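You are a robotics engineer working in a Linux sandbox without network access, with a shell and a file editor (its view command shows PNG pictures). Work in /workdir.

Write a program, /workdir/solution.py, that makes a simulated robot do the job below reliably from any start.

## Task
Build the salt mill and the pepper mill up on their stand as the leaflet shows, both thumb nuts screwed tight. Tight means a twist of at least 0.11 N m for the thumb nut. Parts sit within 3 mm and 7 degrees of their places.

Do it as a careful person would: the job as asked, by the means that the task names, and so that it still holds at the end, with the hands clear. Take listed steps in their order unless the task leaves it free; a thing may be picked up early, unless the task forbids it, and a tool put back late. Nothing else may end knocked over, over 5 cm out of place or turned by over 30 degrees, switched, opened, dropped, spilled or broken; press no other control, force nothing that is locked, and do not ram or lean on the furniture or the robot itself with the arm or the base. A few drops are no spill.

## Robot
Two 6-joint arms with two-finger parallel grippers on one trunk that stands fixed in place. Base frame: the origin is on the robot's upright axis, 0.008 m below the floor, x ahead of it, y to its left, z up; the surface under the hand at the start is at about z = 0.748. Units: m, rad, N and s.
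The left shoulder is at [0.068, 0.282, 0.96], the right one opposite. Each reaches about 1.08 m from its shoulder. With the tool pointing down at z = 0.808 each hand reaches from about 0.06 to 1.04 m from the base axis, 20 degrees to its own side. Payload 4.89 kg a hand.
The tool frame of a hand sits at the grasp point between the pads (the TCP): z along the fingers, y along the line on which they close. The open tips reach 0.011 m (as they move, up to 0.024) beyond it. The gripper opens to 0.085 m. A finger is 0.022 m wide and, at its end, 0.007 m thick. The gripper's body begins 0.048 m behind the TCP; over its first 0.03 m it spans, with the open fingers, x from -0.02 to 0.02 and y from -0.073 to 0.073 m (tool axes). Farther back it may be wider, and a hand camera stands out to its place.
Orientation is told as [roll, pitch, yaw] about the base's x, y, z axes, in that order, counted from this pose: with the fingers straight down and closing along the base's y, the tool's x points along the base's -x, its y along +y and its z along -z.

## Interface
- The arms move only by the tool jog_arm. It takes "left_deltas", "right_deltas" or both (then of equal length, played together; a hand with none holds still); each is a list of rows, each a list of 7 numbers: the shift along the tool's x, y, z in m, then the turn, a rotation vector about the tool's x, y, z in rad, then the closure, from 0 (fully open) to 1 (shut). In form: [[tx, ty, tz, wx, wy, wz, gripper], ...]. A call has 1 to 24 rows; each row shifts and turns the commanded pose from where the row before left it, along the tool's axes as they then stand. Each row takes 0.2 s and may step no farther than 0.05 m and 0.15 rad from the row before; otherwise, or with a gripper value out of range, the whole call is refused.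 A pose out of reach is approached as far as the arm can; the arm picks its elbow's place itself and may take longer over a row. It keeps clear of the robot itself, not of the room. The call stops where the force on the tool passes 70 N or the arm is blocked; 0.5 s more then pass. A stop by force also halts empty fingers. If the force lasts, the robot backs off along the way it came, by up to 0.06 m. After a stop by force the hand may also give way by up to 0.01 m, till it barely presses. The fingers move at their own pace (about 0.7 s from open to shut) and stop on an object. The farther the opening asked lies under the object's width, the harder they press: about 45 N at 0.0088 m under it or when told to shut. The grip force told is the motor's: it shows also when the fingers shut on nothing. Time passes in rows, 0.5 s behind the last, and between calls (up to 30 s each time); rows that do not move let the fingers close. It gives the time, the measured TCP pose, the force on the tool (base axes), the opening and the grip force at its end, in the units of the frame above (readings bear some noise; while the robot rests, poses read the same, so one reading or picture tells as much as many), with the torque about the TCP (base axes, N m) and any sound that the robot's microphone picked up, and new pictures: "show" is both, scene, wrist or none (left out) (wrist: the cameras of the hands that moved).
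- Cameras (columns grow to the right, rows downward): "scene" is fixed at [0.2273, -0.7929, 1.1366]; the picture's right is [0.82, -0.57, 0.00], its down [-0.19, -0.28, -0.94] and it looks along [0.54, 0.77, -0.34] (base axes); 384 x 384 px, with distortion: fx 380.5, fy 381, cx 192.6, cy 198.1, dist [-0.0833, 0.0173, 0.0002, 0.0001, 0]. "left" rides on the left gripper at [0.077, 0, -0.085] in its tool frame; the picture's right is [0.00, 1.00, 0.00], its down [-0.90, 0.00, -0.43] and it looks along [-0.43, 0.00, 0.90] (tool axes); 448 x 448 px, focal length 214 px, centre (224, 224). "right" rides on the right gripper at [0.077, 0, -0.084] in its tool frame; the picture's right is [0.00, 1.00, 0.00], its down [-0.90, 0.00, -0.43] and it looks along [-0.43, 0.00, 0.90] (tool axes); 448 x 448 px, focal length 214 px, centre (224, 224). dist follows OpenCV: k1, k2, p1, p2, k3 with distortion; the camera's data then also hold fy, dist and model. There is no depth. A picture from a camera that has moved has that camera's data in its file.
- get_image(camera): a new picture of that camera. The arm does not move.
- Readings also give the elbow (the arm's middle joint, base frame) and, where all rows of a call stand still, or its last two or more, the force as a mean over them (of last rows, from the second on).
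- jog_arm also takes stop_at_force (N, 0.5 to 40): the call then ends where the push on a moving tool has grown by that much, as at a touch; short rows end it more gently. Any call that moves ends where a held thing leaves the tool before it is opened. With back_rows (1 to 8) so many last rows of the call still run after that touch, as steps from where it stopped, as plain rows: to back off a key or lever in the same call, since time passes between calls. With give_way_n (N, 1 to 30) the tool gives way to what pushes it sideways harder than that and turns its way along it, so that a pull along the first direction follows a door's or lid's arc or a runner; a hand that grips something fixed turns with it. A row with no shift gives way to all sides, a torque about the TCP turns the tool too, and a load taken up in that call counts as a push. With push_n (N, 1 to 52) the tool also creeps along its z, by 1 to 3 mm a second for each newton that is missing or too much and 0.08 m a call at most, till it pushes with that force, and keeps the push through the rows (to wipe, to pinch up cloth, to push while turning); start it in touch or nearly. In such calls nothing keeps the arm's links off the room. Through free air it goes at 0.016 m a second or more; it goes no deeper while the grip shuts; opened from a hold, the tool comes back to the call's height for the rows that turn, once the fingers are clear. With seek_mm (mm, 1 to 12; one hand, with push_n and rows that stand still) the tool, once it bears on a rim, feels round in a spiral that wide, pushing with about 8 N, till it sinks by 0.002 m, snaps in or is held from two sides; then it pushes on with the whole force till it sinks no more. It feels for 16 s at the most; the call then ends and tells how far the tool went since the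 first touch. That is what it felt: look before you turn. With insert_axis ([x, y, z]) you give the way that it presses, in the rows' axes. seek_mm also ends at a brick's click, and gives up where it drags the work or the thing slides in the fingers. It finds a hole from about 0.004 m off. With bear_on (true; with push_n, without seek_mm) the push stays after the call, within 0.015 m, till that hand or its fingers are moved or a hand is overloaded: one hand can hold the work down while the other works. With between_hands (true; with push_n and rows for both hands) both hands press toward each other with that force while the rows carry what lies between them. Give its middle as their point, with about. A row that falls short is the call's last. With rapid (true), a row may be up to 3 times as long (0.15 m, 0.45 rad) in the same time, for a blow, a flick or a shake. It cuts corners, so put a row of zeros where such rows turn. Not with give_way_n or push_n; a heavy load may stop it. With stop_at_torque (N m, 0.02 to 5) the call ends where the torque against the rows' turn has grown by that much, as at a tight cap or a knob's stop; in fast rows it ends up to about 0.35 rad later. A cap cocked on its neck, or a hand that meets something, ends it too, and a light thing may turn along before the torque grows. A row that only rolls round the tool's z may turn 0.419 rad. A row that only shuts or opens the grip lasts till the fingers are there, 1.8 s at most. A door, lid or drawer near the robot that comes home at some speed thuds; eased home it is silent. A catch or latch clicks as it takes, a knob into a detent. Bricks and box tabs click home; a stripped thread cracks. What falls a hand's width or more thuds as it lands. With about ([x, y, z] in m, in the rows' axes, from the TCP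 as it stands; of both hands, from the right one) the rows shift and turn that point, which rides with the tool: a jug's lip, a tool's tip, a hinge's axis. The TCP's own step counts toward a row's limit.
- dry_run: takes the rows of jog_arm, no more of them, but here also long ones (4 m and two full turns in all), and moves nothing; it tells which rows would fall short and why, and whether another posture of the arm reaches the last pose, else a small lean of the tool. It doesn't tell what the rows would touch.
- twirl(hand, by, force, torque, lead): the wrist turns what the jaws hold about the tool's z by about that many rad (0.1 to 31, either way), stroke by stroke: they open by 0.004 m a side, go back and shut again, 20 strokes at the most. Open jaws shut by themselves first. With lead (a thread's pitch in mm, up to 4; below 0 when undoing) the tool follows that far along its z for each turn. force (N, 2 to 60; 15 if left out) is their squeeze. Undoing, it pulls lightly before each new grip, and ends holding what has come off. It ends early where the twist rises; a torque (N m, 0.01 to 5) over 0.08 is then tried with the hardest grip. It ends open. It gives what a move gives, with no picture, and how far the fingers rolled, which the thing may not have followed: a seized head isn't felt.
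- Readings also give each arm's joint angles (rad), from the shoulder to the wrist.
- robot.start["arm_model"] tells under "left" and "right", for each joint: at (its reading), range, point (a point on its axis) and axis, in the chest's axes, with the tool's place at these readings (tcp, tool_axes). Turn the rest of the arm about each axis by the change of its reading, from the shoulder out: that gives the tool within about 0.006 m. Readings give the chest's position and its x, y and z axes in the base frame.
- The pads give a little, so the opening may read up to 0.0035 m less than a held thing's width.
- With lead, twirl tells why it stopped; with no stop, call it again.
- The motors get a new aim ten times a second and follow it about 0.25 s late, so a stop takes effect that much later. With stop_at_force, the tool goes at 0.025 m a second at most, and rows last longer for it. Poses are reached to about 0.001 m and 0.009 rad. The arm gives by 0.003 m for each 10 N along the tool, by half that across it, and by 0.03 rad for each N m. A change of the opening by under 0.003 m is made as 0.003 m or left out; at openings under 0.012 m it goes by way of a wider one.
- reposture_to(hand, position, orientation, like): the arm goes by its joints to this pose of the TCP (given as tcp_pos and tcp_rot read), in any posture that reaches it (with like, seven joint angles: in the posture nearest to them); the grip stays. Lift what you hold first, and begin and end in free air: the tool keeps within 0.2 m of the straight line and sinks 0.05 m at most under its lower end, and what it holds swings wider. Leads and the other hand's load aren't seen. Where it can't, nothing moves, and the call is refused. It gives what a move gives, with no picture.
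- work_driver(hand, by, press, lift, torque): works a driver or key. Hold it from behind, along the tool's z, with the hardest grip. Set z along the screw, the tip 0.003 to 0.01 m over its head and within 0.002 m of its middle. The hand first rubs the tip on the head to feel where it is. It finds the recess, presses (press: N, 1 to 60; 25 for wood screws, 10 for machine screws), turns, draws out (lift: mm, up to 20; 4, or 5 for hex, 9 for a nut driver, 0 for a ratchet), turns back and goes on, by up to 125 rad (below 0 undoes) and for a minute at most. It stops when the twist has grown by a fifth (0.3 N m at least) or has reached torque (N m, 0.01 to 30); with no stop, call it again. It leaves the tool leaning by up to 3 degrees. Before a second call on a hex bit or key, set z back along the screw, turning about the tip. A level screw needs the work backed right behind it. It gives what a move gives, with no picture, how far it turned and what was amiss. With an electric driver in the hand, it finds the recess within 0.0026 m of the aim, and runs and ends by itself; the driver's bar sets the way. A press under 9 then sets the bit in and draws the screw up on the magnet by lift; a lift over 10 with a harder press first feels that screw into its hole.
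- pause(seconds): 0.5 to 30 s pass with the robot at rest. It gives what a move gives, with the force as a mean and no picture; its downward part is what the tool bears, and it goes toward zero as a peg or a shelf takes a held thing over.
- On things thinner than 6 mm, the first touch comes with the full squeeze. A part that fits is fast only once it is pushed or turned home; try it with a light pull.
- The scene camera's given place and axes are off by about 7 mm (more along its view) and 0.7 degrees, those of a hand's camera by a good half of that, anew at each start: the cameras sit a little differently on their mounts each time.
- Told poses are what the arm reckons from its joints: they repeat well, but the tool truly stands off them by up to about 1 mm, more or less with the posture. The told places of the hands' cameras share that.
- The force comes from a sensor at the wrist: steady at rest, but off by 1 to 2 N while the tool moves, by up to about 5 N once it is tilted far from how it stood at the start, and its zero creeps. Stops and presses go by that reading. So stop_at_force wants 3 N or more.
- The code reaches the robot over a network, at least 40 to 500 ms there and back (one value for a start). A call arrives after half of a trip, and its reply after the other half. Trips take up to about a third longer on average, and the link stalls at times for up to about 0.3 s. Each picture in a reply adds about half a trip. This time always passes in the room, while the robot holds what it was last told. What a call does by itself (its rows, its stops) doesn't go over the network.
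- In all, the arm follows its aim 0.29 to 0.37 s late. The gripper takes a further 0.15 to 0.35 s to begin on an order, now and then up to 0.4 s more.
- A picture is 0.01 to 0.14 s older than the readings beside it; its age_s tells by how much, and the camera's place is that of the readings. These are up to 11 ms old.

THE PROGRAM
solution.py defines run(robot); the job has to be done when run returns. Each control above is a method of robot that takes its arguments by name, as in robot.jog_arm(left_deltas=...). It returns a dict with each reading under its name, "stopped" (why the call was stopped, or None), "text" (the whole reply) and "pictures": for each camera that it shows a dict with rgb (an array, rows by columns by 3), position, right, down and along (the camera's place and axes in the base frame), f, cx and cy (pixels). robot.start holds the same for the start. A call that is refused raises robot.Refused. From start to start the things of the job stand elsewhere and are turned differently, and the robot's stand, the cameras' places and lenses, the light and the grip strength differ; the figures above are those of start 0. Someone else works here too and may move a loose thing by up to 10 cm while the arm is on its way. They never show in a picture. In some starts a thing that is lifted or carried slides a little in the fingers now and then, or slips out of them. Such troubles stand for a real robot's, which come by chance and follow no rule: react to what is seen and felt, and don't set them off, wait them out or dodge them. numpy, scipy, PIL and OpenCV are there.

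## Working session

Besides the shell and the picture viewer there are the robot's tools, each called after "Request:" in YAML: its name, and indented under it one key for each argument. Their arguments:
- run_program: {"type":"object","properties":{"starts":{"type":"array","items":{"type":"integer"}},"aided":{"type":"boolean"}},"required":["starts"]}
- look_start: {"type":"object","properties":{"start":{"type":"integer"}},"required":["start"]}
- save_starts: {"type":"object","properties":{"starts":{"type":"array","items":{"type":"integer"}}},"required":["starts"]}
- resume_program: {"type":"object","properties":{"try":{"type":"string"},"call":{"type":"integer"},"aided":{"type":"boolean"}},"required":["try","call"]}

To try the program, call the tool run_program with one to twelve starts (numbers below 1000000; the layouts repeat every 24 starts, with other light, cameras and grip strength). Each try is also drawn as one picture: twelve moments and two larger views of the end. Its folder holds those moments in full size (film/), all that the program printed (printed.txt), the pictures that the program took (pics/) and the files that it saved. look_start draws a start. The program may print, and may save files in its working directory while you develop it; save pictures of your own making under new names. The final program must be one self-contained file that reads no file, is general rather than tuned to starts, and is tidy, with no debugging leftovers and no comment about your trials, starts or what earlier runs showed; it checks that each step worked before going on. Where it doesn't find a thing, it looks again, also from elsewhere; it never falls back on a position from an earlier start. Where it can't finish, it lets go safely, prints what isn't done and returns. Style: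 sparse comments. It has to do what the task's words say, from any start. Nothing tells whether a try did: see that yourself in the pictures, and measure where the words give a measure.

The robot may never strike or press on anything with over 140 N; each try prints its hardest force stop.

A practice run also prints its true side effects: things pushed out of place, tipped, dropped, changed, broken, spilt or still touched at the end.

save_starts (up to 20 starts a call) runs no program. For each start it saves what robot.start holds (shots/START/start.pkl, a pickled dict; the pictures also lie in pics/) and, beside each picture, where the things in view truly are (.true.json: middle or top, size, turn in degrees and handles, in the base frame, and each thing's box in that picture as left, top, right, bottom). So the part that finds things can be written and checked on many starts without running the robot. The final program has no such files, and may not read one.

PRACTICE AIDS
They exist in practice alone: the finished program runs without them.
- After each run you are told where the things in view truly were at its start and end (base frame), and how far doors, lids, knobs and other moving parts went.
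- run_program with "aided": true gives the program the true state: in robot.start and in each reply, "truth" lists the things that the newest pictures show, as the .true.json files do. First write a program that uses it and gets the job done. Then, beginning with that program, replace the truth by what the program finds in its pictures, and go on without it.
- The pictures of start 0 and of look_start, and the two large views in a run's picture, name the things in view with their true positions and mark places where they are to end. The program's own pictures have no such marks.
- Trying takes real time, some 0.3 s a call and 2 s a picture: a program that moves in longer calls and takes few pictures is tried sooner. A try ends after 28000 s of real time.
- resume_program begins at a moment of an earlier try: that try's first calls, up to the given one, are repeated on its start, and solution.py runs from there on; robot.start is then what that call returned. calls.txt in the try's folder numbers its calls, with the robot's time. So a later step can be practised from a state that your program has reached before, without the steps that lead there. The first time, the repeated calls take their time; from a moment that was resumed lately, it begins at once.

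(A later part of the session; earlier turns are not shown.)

View /workdir/m.png

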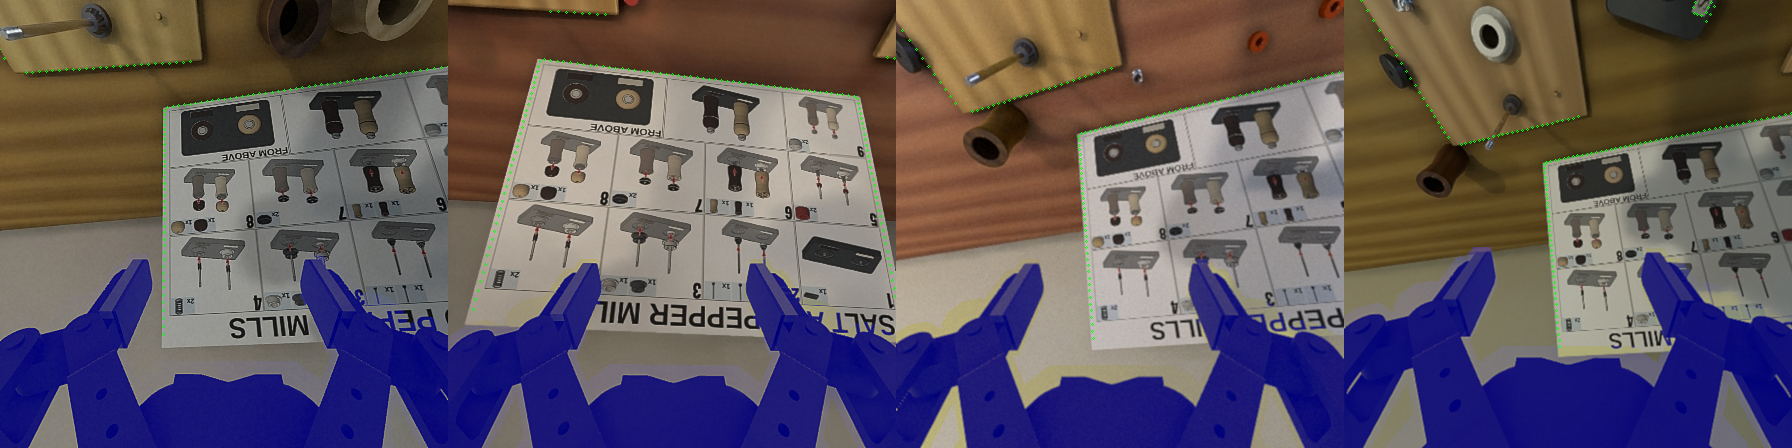

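```bash
cd /workdir && ls -la . src dev data runs | head -120
```

```text
.:
total 4168
drwxr-xr-x  9 agent agent    4096 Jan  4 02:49 .
drwxr-xr-x 22 root  root     4096 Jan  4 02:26 ..
drwxr-xr-x  2 agent agent    4096 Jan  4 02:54 data
drwxr-xr-x  2 agent agent    4096 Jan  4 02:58 dev
-rw-r--r--  1 agent agent 1139913 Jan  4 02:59 m.png
-rw-r--r--  1 agent agent 2049104 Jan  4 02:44 m2.png
-rw-r--r--  1 agent agent 1009965 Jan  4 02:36 m3.png
-rw-r--r--  1 agent agent     517 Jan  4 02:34 mont.py
drwxr-xr-x  2 agent agent    4096 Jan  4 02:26 pics
-rw-r--r--  1 agent agent    1140 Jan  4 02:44 rect.py
drwxr-xr-x 22 agent agent    4096 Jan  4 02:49 runs
drwxr-xr-x 26 agent agent    4096 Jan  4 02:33 shots
-rw-r--r--  1 agent agent    5218 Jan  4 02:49 solution.py
drwxr-xr-x  2 agent agent    4096 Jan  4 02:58 src
drwxr-xr-x  3 agent agent    4096 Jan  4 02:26 start0
-rw-r--r--  1 agent agent     451 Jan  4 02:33 tr.py

data:
total 457580
drwxr-xr-x 2 agent agent     4096 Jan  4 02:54 .
drwxr-xr-x 9 agent agent     4096 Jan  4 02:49 ..
-rw-r--r-- 1 agent agent     4056 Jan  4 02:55 cal0.pk
-rw-r--r-- 1 agent agent 37933650 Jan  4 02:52 s0.pkl
-rw-r--r-- 1 agent agent 37933645 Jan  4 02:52 s1.pkl
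-rw-r--r-- 1 agent agent 37933651 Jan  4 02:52 s10.pkl
-rw-r--r-- 1 agent agent 39143717 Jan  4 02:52 s11.pkl
-rw-r--r-- 1 agent agent 39143720 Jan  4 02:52 s12.pkl
-rw-r--r-- 1 agent agent 39143692 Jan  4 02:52 s15.pkl
-rw-r--r-- 1 agent agent 39143662 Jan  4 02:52 s16.pkl
-rw-r--r-- 1 agent agent 39143655 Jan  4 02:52 s19.pkl
-rw-r--r-- 1 agent agent 40353973 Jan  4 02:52 s21.pkl
-rw-r--r-- 1 agent agent 40353916 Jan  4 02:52 s22.pkl
-rw-r--r-- 1 agent agent 37933646 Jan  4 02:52 s3.pkl
-rw-r--r-- 1 agent agent 40353973 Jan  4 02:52 s9.pkl

dev:
total 36
drwxr-xr-x 2 agent agent 4096 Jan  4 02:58 .
drwxr-xr-x 9 agent agent 4096 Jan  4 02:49 ..
-rw-r--r-- 1 agent agent 1641 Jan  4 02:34 base0.py
-rw-r--r-- 1 agent agent 3153 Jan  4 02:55 cal0.py
-rw-r--r-- 1 agent agent 2702 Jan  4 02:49 collect1.py
-rw-r--r-- 1 agent agent 1223 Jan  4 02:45 e1.py
-rw-r--r-- 1 agent agent  532 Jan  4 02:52 load.py
-rw-r--r-- 1 agent agent 1036 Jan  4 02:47 mini.py
-rw-r--r-- 1 agent agent 1974 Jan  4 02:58 t_room.py

runs:
total 88
drwxr-xr-x 22 agent agent 4096 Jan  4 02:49 .
drwxr-xr-x  9 agent agent 4096 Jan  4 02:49 ..
drwxr-xr-x  3 agent agent 4096 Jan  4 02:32 002_start1
drwxr-xr-x  4 agent agent 4096 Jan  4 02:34 004_start0
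drwxr-xr-x  4 agent agent 4096 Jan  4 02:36 005_start0
drwxr-xr-x  4 agent agent 4096 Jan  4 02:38 006_start0
drwxr-xr-x  4 agent agent 4096 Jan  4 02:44 007_start0
drwxr-xr-x  4 agent agent 4096 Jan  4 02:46 008_start14
drwxr-xr-x  4 agent agent 4096 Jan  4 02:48 009_start0
drwxr-xr-x  4 agent agent 4096 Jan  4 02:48 009_start3
drwxr-xr-x  4 agent agent 4096 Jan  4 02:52 010_start0
drwxr-xr-x  4 agent agent 4096 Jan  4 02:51 010_start1
drwxr-xr-x  4 agent agent 4096 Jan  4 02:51 010_start10
drwxr-xr-x  4 agent agent 4096 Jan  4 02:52 010_start11
drwxr-xr-x  4 agent agent 4096 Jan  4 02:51 010_start12
drwxr-xr-x  4 agent agent 4096 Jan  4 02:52 010_start15
drwxr-xr-x  4 agent agent 4096 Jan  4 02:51 010_start16
drwxr-xr-x  4 agent agent 4096 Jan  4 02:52 010_start19
drwxr-xr-x  4 agent agent 4096 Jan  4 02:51 010_start21
drwxr-xr-x  4 agent agent 4096 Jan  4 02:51 010_start22
drwxr-xr-x  4 agent agent 4096 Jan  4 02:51 010_start3
drwxr-xr-x  4 agent agent 4096 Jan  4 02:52 010_start9

src:
total 36
drwxr-xr-x 2 agent agent  4096 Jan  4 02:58 .
drwxr-xr-x 9 agent agent  4096 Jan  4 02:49 ..
-rw-r--r-- 1 agent agent  1480 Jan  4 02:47 a_geom.py
-rw-r--r-- 1 agent agent  8120 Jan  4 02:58 b_view.py
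-rw-r--r-- 1 agent agent 13004 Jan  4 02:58 c_room.py
```

```bash
cd /workdir && cat src/a_geom.py src/b_view.py
```

```text
import cv2
import numpy as np
from scipy import ndimage
from scipy.spatial.transform import Rotation

MM = 1e-3
UP = np.array([0., 0., 1.])
HANDS = ('left', 'right')
TOOL_DOWN = np.diag([-1., 1., -1.])


class Trouble(Exception):
    """A step that did not work out."""


# ---------------------------------------------------------------- geometry

def norm(v):
    return np.linalg.norm(v, axis=-1)


def unit(v):
    v = np.asarray(v, float)
    return v / np.maximum(norm(v), 1e-12)[..., None]


def dot(a, b):
    return (a * b).sum(-1)


def turn(vector):
    return Rotation.from_rotvec(vector).as_matrix()


def turn_vector(matrix):
    return Rotation.from_matrix(matrix).as_rotvec()


def swing(a, b):
    """The shortest rotation from direction a to direction b."""
    axis = np.cross(a, b)
    if norm(axis) < 1e-9:
        return np.eye(3) if a @ b > 0 else turn(across(a)[0] * np.pi)
    return turn(unit(axis) * np.arctan2(norm(axis), a @ b))


def across(axis):
    u = unit(np.cross(UP if abs(axis[2]) < .995 else [0., 1., 0.], axis))
    return u, np.cross(axis, u)


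def heading(angle):
    return np.stack([np.cos(angle), np.sin(angle), np.zeros_like(angle)], -1)


def wrap(angle, period=2 * np.pi):
    return (angle + period / 2) % period - period / 2


def level(v):
    return v * [1., 1., 0.]


def aimed(yaw, lean=0.):
    """Tool axes with the fingers leaning towards the heading yaw."""
    return turn(UP * yaw) @ turn([0., -lean, 0.]) @ TOOL_DOWN


# ---------------------------------------------------------------- gripper

FULL_OPEN = .0853
LENS = np.array([.077, 0., -.085])


def tip_reach(width):
    """How far the finger tips stand beyond the TCP at this opening."""
    return np.sqrt(.0571 ** 2 - (width / 2 - .0049) ** 2) - .0325


def gripper_blocks(width):
    """Corner points of the convex blocks that make up the gripper, in tool axes."""
    h, tip = width / 2 / MM, tip_reach(width) / MM
    bend = .59 - np.arcsin((h - 4.9) / 57.1)
    knee = (30.6 + 33 * np.cos(bend), -83 + 33 * np.sin(bend))
    inner, outer = (h + 8, tip - 44), (h + 25, tip - 50)

    def bar(*ends):
        return [(y + 6.5 * np.cos(a), z + 6.5 * np.sin(a))
                for y, z in ends for a in np.arange(8) * np.pi / 4]

    shapes = [(11, [(y, z) for y in (h, h + 7) for z in (tip - 2, tip - 38)]),
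              (8, [(y, z) for y in (h + 7, h + 14) for z in (tip - 7, tip - 45)]),
              (19, bar((12.7, -77), inner)), (9, bar(inner, outer)), (14, bar(outer, knee)),
              (15, [(0, -49), (18, -49), (32, -62), (42, -84), (0, -84)])]
    return [np.array([(x, side * y, z) for x in (-half, half) for y, z in shape]) * MM
            for half, shape in shapes for side in (-1, 1)]


# ---------------------------------------------------------------- pictures

def sample(image, uv):
    flat = np.asarray(uv, np.float32).reshape(-1, uv.shape[-2], 2)
    out = cv2.remap(image, flat, None, cv2.INTER_LINEAR, borderMode=cv2.BORDER_REPLICATE)
    return out.reshape(uv.shape[:-1] + image.shape[2:])


def blur(image, sigma):
    return cv2.GaussianBlur(image, (0, 0), sigma)


def stress_hue(change, colour):
    """Weighs a change of hue more than one of shade."""
    along = colour / (norm(colour)[..., None] + 1e-3)
    return 2.5 * change - 1.5 * dot(change, along)[..., None] * along


def slopes(image):
    """Colour gradients along columns and rows, in units of a barely clear edge."""
    floor = 3.5 + .035 * norm(image)[..., None]
    return [stress_hue(d, image) / floor for d in np.gradient(image, axis=(1, 0))]


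def grain_of(dx, dy):
    """Edge direction per pixel as a doubled angle; its length nears 1 on clear edges."""
    xx, yy = dot(dx, dx), dot(dy, dy)
    return np.stack([xx - yy, 2 * dot(dx, dy)], -1) / (xx + yy + 1)[..., None]


def tint_of(colour):
    """Log brightness, warmth (red over blue) and redness (red over green)."""
    c = np.log(colour + 6)
    return np.stack([c.mean(-1), c[..., 0] - c[..., 2], c[..., 0] - c[..., 1]], -1)


class Mount:
    """How a hand camera truly sits against its told place, in its own axes."""

    def __init__(self):
        self.shift, self.twist, self.grey = np.zeros(3), np.zeros(3), np.zeros(3)


class View:
    """A hand camera's picture with the pose of the hand that took it."""

    def __init__(self, picture, mount, tcp, tool, width):
        self.rgb, self.mount = np.asarray(picture['rgb']), mount
        self.tcp, self.tool, self.width = tcp, tool, width
        self.f, self.middle = picture['f'], np.array([picture['cx'], picture['cy']]) - .5
        self.told_place = np.array(picture['position'], float)
        self.told_axes = turn(turn_vector(np.array([picture[k] for k in ('right', 'down', 'along')]).T))
        self.image = blur(self.rgb.astype(np.float32), .6)
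        self.grains = {}
        self.update()

    def update(self):
        self.place = self.told_place + self.told_axes @ self.mount.shift
        self.axes = self.told_axes @ turn(self.mount.twist)
        self.hand = self.cover([self.tcp + b @ self.tool.T for b in gripper_blocks(self.width)], 2)
        self.hidden = self.hand

    def project(self, points):
        local = (points - self.place) @ self.axes
        return self.middle + self.f * local[..., :2] / np.maximum(local[..., 2:], .005)

    def ray(self, uv):
        flat = (np.asarray(uv, float) - self.middle) / self.f
        return unit(np.concatenate([flat, np.ones_like(flat[..., :1])], -1) @ self.axes.T)

    def cover(self, blocks, margin=0):
        mask = np.zeros(self.rgb.shape[:2], np.uint8)
        for block in blocks:
            hull = cv2.convexHull(np.round(self.project(block) * 4).astype(np.int32))
            cv2.fillConvexPoly(mask, hull, 1, shift=2)
        return cv2.dilate(mask, np.ones((2 * margin + 1,) * 2, np.uint8)) > 0

    def shows(self, uv):
        size = np.array(self.rgb.shape[1::-1])
        at = np.clip(np.round(uv), 0, size - 1).astype(int)
        return ((at > 1) & (at < size - 2)).all(-1) & ~self.hidden[at[..., 1], at[..., 0]]

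    def tint(self, uv):
        return tint_of(sample(self.image, uv))

    def grain(self, sigma=0):
        if sigma not in self.grains:
            if sigma:
                self.grains[sigma] = blur(self.grain(), sigma) * np.float32(np.hypot(1, sigma / 1.5))
            else:
                self.grains[0] = grain_of(*slopes(blur(self.image, .5)))
        return self.grains[sigma]

    def trace(self, points, tangents):
        uv = self.project(points)
        along = unit(self.project(points + tangents * 1e-4) - uv)
        return uv, np.stack([along[..., 1], -along[..., 0]], -1)

    def agreement(self, points, tangents, sigma=0):
        """How well the picture's edges run along these, and which of them are in sight."""
        uv, normal = self.trace(points, tangents)
        return dot(sample(self.grain(sigma), uv), doubled(normal)), self.shows(uv)

    def match(self, points, tangents, reach, spread=1.):
        """Nearest clear edges: pixels per metre of each point, offset in pixels, trust."""
        uv, normal = self.trace(points, tangents)
        steps = np.arange(-reach - 1.5, reach + 1.51, .5)
        line = uv[:, None] + steps[:, None] * normal[:, None]
        aside = spread * normal[:, None, ::-1] * [1, -1]
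        strip = sum(sample(self.image, line + k * aside) for k in (-1.5, -.5, .5, 1.5)) / 4
        edge = norm(stress_hue(strip[:, 2:] - strip[:, :-2], strip[:, 1:-1]))
        edge /= 3.5 + .035 * norm(strip.mean(1))[:, None]
        before, here, after = edge[:, :-2], edge[:, 1:-1], edge[:, 2:]
        merit = here * (here >= before) * (here > after) / (here + 3)
        best = np.argmax(merit * np.exp(-(steps[2:-2] / reach) ** 2), 1)
        at = np.arange(len(uv)), best
        a, b, c = before[at], here[at], after[at]
        offset = steps[2:-2][best] + np.clip(.25 * (c - a) / np.maximum(2 * b - a - c, 1e-6), -.5, .5)
        trust = (merit[at] > 0) * b * b / (b * b + 1) * self.shows(uv + offset[:, None] * normal)
        depth = np.maximum((points - self.place) @ self.axes[:, 2], .005)
        slope = np.c_[self.f * normal, -dot(normal, uv - self.middle)] @ self.axes.T
        return slope / depth[:, None], offset, trust * self.shows(uv)


def doubled(normal):
    x, y = normal[..., 0], normal[..., 1]
    return np.stack([x * x - y * y, 2 * x * y], -1)


def robust_step(rows, offsets, trust, stiffness, strain, tolerance):
    """Least squares that shrugs off outliers; each unknown is also drawn back by its strain."""
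    step, prior = np.zeros(rows.shape[1]), np.square(stiffness)
    for widen in (4, 2, 1, 1):
        weight = trust / (1 + ((offsets - rows @ step) / (widen * tolerance)) ** 2) ** 2
        weighted = rows.T * weight
        step = np.linalg.solve(weighted @ rows + np.diag(prior), weighted @ offsets - prior * strain)
    return step


def dashes(lines, spacing):
    """Points and tangents along straight lines."""
    points, tangents = [], []
    for a, b in np.array(lines, float):
        n = max(1, round(norm(b - a) / spacing))
        points += [a + (b - a) * (i + .5) / n for i in range(n)]
        tangents += [unit(b - a)] * n
    return np.array(points), np.array(tangents)


def frame_lines(x, y, half_x, half_y, z, cut):
    """A level rectangle's sides, anticlockwise, less their ends."""
    a, b = half_x - cut, half_y - cut
    sides = [(-a, -half_y, a, -half_y), (half_x, -b, half_x, b),
             (a, half_y, -a, half_y), (-half_x, b, -half_x, -b)]
    return [[(x + s[0], y + s[1], z), (x + s[2], y + s[3], z)] for s in sides]
```

```bash
cd /workdir && cat src/c_room.py dev/t_room.py dev/load.py
```

```text
# ---------------------------------------------------------------- stand, boards, leaflet

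TABLE_GUESS = .745
PEG_OFFSET, PEG_TOP, SEAT, STAND_TOP, BOARD_TOP = (v * MM for v in (49.4, 25.2, 18.4, 20.2, 11.4))
BOARD_HALF = np.array([109.5, 114.]) * MM
LEAFLET_SIZE, LEAFLET_SLANT = (.42, .297), 1.05

FINGER_EDGES = dashes([[(a[0] * MM, side * a[1] * MM, a[2] * MM) for a in line] for side in (-1, 1) for line in (
    [(-11, 43.1, -23), (-11, 43.1, 4)], [(11, 43.3, -23), (11, 43.3, 4)],
    [(-5, 43.2, 11), (5, 43.2, 11)], [(9.8, 44.3, 9.3), (9.8, 47.7, 9.3)],
    [(8, 54.6, -22), (8, 54.6, -5)], [(19, 21, -59), (19, 30, -48.6)],
    [(13, 8, -50.2), (13, 13, -50.2)], [(13, 1, -52), (13, 6, -50.5)])], 1.5 * MM)
STAND_RIM = dashes(np.array(frame_lines(0, 0, 95, 55.05, 0, 15)) * MM, 6 * MM)
STAND_FOOT = dashes(np.array(frame_lines(0, 0, 95, 55.05, -16, 15)) * MM, 12 * MM)
STAND_MARKS = dashes(np.vstack([frame_lines(x, *rest) for x in (-49.4, 49.4) for rest in (
    (-41.7, 24.9, 7.8, .9, 2), (0, 3.87, 3.87, 4.8, 1.3))]) * MM, 3.4 * MM)


class Slab:
    """A box that stands on the table, given by the middle of its top."""

    def __init__(self, top, yaw, half, scale=1.):
        self.top, self.yaw, self.half, self.scale = np.array(top, float), yaw, np.array(half), scale

    def to_base(self, points):
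        return self.top + self.scale * np.asarray(points) @ turn(UP * self.yaw).T

    def distance(self, points):
        beyond = (points - self.top) @ turn(UP * self.yaw)
        beyond[..., :2] = np.abs(beyond[..., :2]) - self.half * self.scale
        return norm(np.maximum(beyond, 0)) + np.minimum(beyond.max(-1), 0)

    def placed(self, edges, eye=None, facing=0):
        """Edges in the base frame; with facing, only sides turned to (1) or from (-1) the eye."""
        points, tangents = self.to_base(edges[0]), edges[1] @ turn(UP * self.yaw).T
        if not facing:
            return points, tangents
        keep = facing * dot(np.cross(tangents, UP), unit(eye - points)) > .03
        return points[keep], tangents[keep]

    def edges(self, eye, fine):
        return self.placed(dashes(frame_lines(0, 0, *self.half, -MM, .01), .008), eye, -1)

    def settle(self, views, reaches):
        for reach in reaches:
            found = []
            for view in views:
                points, tangents = self.edges(view.place, reach < 5)
                slope, offset, trust = view.match(points, tangents, reach)
                found.append(np.c_[slope[:, :2], dot(slope, np.cross(UP, points - self.top)), offset, trust])
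            found = np.vstack(found)
            step = robust_step(found[:, :3], found[:, 3], found[:, 4], [100, 100, 10], 0, reach / 3)
            self.top[:2] += step[:2]
            self.yaw += step[2]

    def agreement(self, views):
        fit, seen = np.hstack([v.agreement(*self.edges(v.place, True)) for v in views])
        return (fit * seen).sum() / max(seen.sum(), 25)


class Stand(Slab):
    def __init__(self, top, yaw, scale):
        super().__init__(top, yaw, (.095, .055), scale)

    def edges(self, eye, fine):
        sets = [self.placed(STAND_RIM, eye, -1), self.placed(STAND_FOOT, eye, 1)]
        return tuple(map(np.vstack, zip(*sets + [self.placed(STAND_MARKS)] * fine)))

    def seat(self, mill):
        return self.to_base([PEG_OFFSET * (-1 if mill == 'salt' else 1), 0, SEAT - STAND_TOP])


class Leaflet(Slab):
    """The leaning leaflet and the room behind it, given by the middle of its foot."""

    def __init__(self, foot, yaw):
        super().__init__(foot, yaw, (LEAFLET_SIZE[0] / 2, 0))
        self.rise = np.array([0, np.cos(LEAFLET_SLANT), np.sin(LEAFLET_SLANT)])

    def edges(self, eye, fine):
        end, side = np.array([self.half[0], 0, 0]), self.rise * LEAFLET_SIZE[1]
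        return self.placed(dashes([(-end, end), (end, end + side), (-end, side - end)], .008))

    def distance(self, points):
        local = (points - self.top) @ turn(UP * self.yaw)
        beside = np.abs(local[..., 0]) - self.half[0]
        before = np.maximum(local @ [0, -self.rise[2], self.rise[1]],
                            local[..., 2] - self.rise[2] * LEAFLET_SIZE[1])
        return np.maximum(beside, before) - .004


class Plan:
    """The pictures laid over each other on a level plane; columns run along x, rows along y."""

    def __init__(self, views, height, step):
        self.origin, self.step = np.array([.3, -.8, height]), step
        self.size = round(1.05 / step), round(1.7 / step)
        self.views = views

    def layers(self):
        for view in self.views:
            lens = np.array([[view.f, 0, view.middle[0]], [0, view.f, view.middle[1]], [0, 0, 1]])
            warp = lens @ view.axes.T @ np.c_[np.eye(3)[:, :2] * self.step, self.origin - view.place]
            flags = cv2.INTER_LINEAR | cv2.WARP_INVERSE_MAP
            seen = cv2.warpPerspective(np.float32(~view.hidden), warp, self.size, flags=flags) > .99
            away = self.points() - view.place
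            seen &= (away @ view.axes[:, 2] > .02) & (norm(away) < -2 * away[..., 2])
            yield view, cv2.warpPerspective(view.image, warp, self.size, flags=flags), seen

    def points(self):
        rows, columns = np.mgrid[:self.size[1], :self.size[0]]
        return self.origin + self.step * np.stack([columns, rows, 0 * rows], -1)

    def greyness(self):
        """Near 0 on wood, near 1 on colourless things."""
        total, count = 0, 1e-3
        for view, image, seen in self.layers():
            if seen.any():
                warmth = tint_of(image)[..., 1]
                wood = np.percentile(warmth[seen], 70)
                grey = min(np.median(tint_of(view.image[view.hand])[:, 1]), wood - .3)
                total, count = total + seen * np.clip((wood - warmth) / (wood - grey), 0, 1), count + seen
        return np.float32(total / count)

    def grain(self):
        total, count = 0, .5
        for _, image, seen in self.layers():
            seen = ndimage.binary_erosion(seen)[..., None]
            total, count = total + seen * np.array(slopes(image)), count + seen
        return np.float32(grain_of(*(total / count)))

    def stencil(self, yaw, radius):
        """Coordinates of a filter's cells along and across the heading yaw."""
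        n = round(radius / self.step)
        y, x = np.mgrid[-n:n + 1, -n:n + 1] * self.step
        return x * np.cos(yaw) + y * np.sin(yaw), y * np.cos(yaw) - x * np.sin(yaw)

    def peaks(self, response, yaws, count=1, apart=.2):
        """The places and yaws where response(yaw) is highest."""
        stack = np.array([response(yaw) for yaw in yaws])
        best, points, found = stack.max(0), self.points(), []
        for _ in range(count):
            at = np.unravel_index(best.argmax(), best.shape)
            found.append((best[at], points[at], yaws[stack[(slice(None), *at)].argmax()]))
            best[norm(points - points[at]) < apart] = -1
        return found


def filtered(image, *masks):
    """The mean under the first mask less the mean of the means under the others."""
    kernel = masks[0] / masks[0].sum() - sum(m / m.sum() for m in masks[1:]) / max(len(masks) - 1, 1)
    return cv2.filter2D(image, -1, np.float32(kernel), borderType=cv2.BORDER_CONSTANT)


def spot_stand(views, height, scale):
    plan = Plan(views, height, .004)
    grey = plan.greyness()

    def response(yaw):
        u, v = plan.stencil(yaw, .15)
        beyond = np.maximum(abs(u) - .095 * scale, abs(v) - .055 * scale)
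        return filtered(grey, beyond < 0, (beyond > 0) & (beyond < .02))

    score, top, yaw = plan.peaks(response, np.arange(0, np.pi, .06))[0]
    if score < .5:
        return None
    stand = Stand(top, yaw, scale)
    label = np.array([(x, y, 0) for x in np.linspace(-.07, -.03, 6) for y in (-.047, -.042, -.037)])
    votes = 0
    for view in views:
        uv = view.project(stand.to_base(np.array([label, -label])))
        if view.shows(uv).all():
            votes += view.tint(uv)[..., 0].mean(1) @ [1, -1]
    stand.yaw += np.pi * (votes < 0)
    return stand if votes else None


def spot_boards(views, table, scale):
    plan = Plan(views, table + BOARD_TOP * scale, .003)
    grain, half = blur(plan.grain(), .7), BOARD_HALF * scale

    def response(yaw):
        u, v = np.abs(plan.stencil(yaw, .19))
        along = np.float32(grain @ [np.cos(2 * yaw), np.sin(2 * yaw)])
        return filtered(along, (abs(u - half[0]) < .002) & (v < half[1]),
                        (abs(v - half[1]) < .002) & (u < half[0])) / 2

    boards = [Slab(top, yaw, BOARD_HALF, scale)
              for score, top, yaw in plan.peaks(response, np.arange(0, np.pi, .025), 2) if score > .2]
    for board in boards:
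        board.settle(views, (3, 2, 2))
    return boards


def spot_backdrop(views, table):
    """The leaflet, and the wall behind it as a point and an outward normal."""
    plan = Plan(views, table, .004)
    grey, half = plan.greyness(), LEAFLET_SIZE[0] / 2
    yaws = np.arange(-.7, .7, .025) - np.pi / 2

    def foot(yaw):
        u, v = plan.stencil(yaw, .27)
        row = (v > 0) & (v < .024)
        return filtered(grey, row & (abs(u) < half), row & (abs(abs(u) - half - .02) < .02),
                        (v < 0) & (v > -.016) & (abs(u) < half))

    score, middle, yaw = plan.peaks(foot, yaws)[0]
    if score < .4:
        raise Trouble('the leaflet was not found')
    leaflet = Leaflet(middle, yaw)
    leaflet.settle(views, (8, 5, 3, 3))
    points = plan.points()[::2, ::2] - middle
    aside = np.abs(np.abs(points @ heading(yaw)) - .45) < .15
    best = 0, middle + .2 * heading(yaw + np.pi / 2), heading(yaw - np.pi / 2)
    for normal in heading(yaws - np.pi / 2):
        band = np.clip(-points[aside] @ normal / .01, 0, 40).astype(int)
        mean = np.bincount(band, grey[::2, ::2][aside], 41) / np.maximum(np.bincount(band, minlength=41), 1)
        rise = mean[10:40] - mean[8:38]
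        if rise.max() > best[0]:
            best = rise.max(), middle - normal * .01 * (9 + rise.argmax()), normal
    return leaflet, best[1:]


def align_to_fingers(views):
    """Finds roughly where a camera sits from how it sees its own open fingers."""
    view, mount = views[0], views[0].mount
    points, tangents = view.tcp + FINGER_EDGES[0] @ view.tool.T, FINGER_EDGES[1] @ view.tool.T
    wanted = doubled(view.trace(points, tangents)[1])
    grain = grain_of(*slopes(np.mean([v.image for v in views], 0)))
    shift = np.zeros(3)
    for step, span, sigma in ((1.2 * MM, 14, 2.5), (.4 * MM, 5, 1)):
        shifts = shift + step * np.mgrid[(slice(-span, span + 1),) * 3].reshape(3, -1).T
        seen = sample(blur(grain, sigma), view.project(points - (shifts @ view.axes.T)[:, None]))
        shift = shifts[dot(seen, wanted).sum(1).argmax()]
    mount.shift = mount.shift + shift
    for view in views:
        view.update()


def calibrate(views, stand, reaches):
    """Fits the stand's pose and size and the cameras' mounts to pictures taken with open fingers."""
    mounts = list(dict.fromkeys(v.mount for v in views))
    stiffness = np.r_[[1] * 5, ([100] * 3 + [100] * 3 + [1400] * 3) * len(mounts)]
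    drift = np.zeros((len(mounts), 3))
    for reach in reaches:
        found = []
        for view in views:
            k = mounts.index(view.mount)
            points, tangents = stand.edges(view.place, reach < 5)
            fingers = view.tcp + FINGER_EDGES[0] @ view.tool.T, FINGER_EDGES[1] @ view.tool.T
            on_stand = view.match(points - drift[k], tangents, reach)
            view.hidden = np.zeros_like(view.hand)
            for at, (slope, offset, trust), fixed in ((points, on_stand, 1), (fingers[0], view.match(*fingers, 3), 0)):
                rows = np.zeros((len(at), len(stiffness)))
                arm = at - stand.top
                rows[:, :5] = fixed * np.c_[slope, dot(slope, np.cross(UP, arm)), dot(slope, arm)]
                rows[:, 5 + 9 * k:14 + 9 * k] = np.c_[
                    -slope @ view.axes, np.cross(slope, at - view.place) @ view.axes, -fixed * slope]
                found.append(np.c_[rows, offset, trust * (1 if fixed else .3)])
        found = np.vstack(found)
        strain = np.r_[np.zeros(5), np.ravel([[m.shift, m.twist, d] for m, d in zip(mounts, drift)])]
        step = robust_step(found[:, :-2], found[:, -2], found[:, -1], stiffness, strain, reach / 3)
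        stand.top, stand.yaw, stand.scale = stand.top + step[:3], stand.yaw + step[3], stand.scale * (1 + step[4])
        for mount, moved, change in zip(mounts, drift, step[5:].reshape(-1, 3, 3)):
            mount.shift, mount.twist = mount.shift + change[0], mount.twist + change[1]
            moved += change[2]
        for view in views:
            view.update()
    slate = stand.to_base([(x, y, 0) for x in (-.015, 0, .015) for y in (-.03, 0, .03)])
    for mount in mounts:
        seen = [v.tint(v.project(slate))[v.shows(v.project(slate))] for v in views if v.mount is mount]
        mount.grey = np.median(np.vstack(seen), 0)


import sys,time; sys.path.insert(0,'dev')
from load import *
exec(''.join(open(f'src/{f}.py').read() for f in ('a_geom','b_view','c_room')))
C=pickle.load(open('data/cal0.pk','rb'))
np.set_printoptions(precision=2)
F=[];E=[];ims=[]
for s in STARTS:
    d=load(s); M={h:Mount() for h in HANDS}; t0=time.time()
    V=[View(c,M[c['hand']],*c['tcp'],c['width']) for c in d['survey']]
    for h in HANDS: align_to_fingers([v for v in V if v.mount is M[h]])
    t1=time.time()
    st=spot_stand(V,TABLE_GUESS+.02,1.05); t2=time.time()
    calibrate(V,st,(12,10,8,6,4,3,2,2)); t3=time.time()
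    table=st.top[2]-STAND_TOP*st.scale
    B=spot_boards(V,table,st.scale); t4=time.time(); L,W=spot_backdrop(V,table); t5=time.time()
    if s in C:
        p,y,sc=C[s][1]
        e=np.r_[[np.r_[M[h].shift-C[s][0][h][0],M[h].twist-C[s][0][h][1]] for h in HANDS]]*1e3; E+=list(e)
        print(s,(st.top-p)*1e3,round(wrap(st.yaw-y),4),round(st.scale/sc,4),e.ravel(),round(st.agreement(V),2))
    sh=[t for t in d['T'] if 'burr shaft' in t['name']]
    print('   ',[(round(b.agreement(V),2),[(round(np.degrees(wrap(b.yaw-np.radians(t['yaw']),np.pi)),1),(np.array(t['centre'])-b.top)[:2]@turn(UP*b.yaw)[:2,:2]/st.scale*1e3) for t in sh if norm(t['centre']-b.top)<.15]) for b in B],round(L.agreement(V),2),round(norm(W[0]-L.top),2),round(np.degrees(np.arctan2(-W[1][1],-W[1][0]))))
    o=[]
    for v in V:
        v.hidden=v.hand*False
        g,off,tr=v.match(v.tcp+FINGER_EDGES[0]@v.tool.T,FINGER_EDGES[1]@v.tool.T,3); o.append(off); v.update()
    F.append(np.median(o,0))
    v=V[12]; im=v.rgb[:,:,::-1].copy()
    for thing in [L,st]+B:
        for uv in v.project(thing.edges(v.place,True)[0]): cv2.circle(im,tuple(np.round(uv).astype(int)),1,(0,255,0))
    im[v.hand,0]=120; ims.append(im)
print(np.diff([t0,t1,t2,t3,t4,t5])); print(np.mean(E,0),np.std(E,0))
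F=np.mean(F,0); print(np.c_[FINGER_EDGES[0]*1e3,F][:len(F)//2:4].T, F[len(F)//2::4])
cv2.imwrite('m.png',np.hstack(ims[:4]))
import pickle,glob,numpy as np
np.set_printoptions(suppress=True,precision=4,linewidth=160)
STARTS=sorted(int(f[6:-4]) for f in glob.glob('data/s*.pkl'))
def load(s):
    d=pickle.load(open(f'data/s{s}.pkl','rb'))
    T=dict(d['truth'])
    for c in d['calib']+d.get('close',[]):
        for t in c['truth']:
            n=sum(k[0]==t['name'] for k in T)
            if n<(2 if t['name'] in('thumb nut','coil spring','red bush','black shaft guide') else 1): T[(t['name'],tuple(t['centre']))]=t
    d['T']=list(T.values()); return d
```

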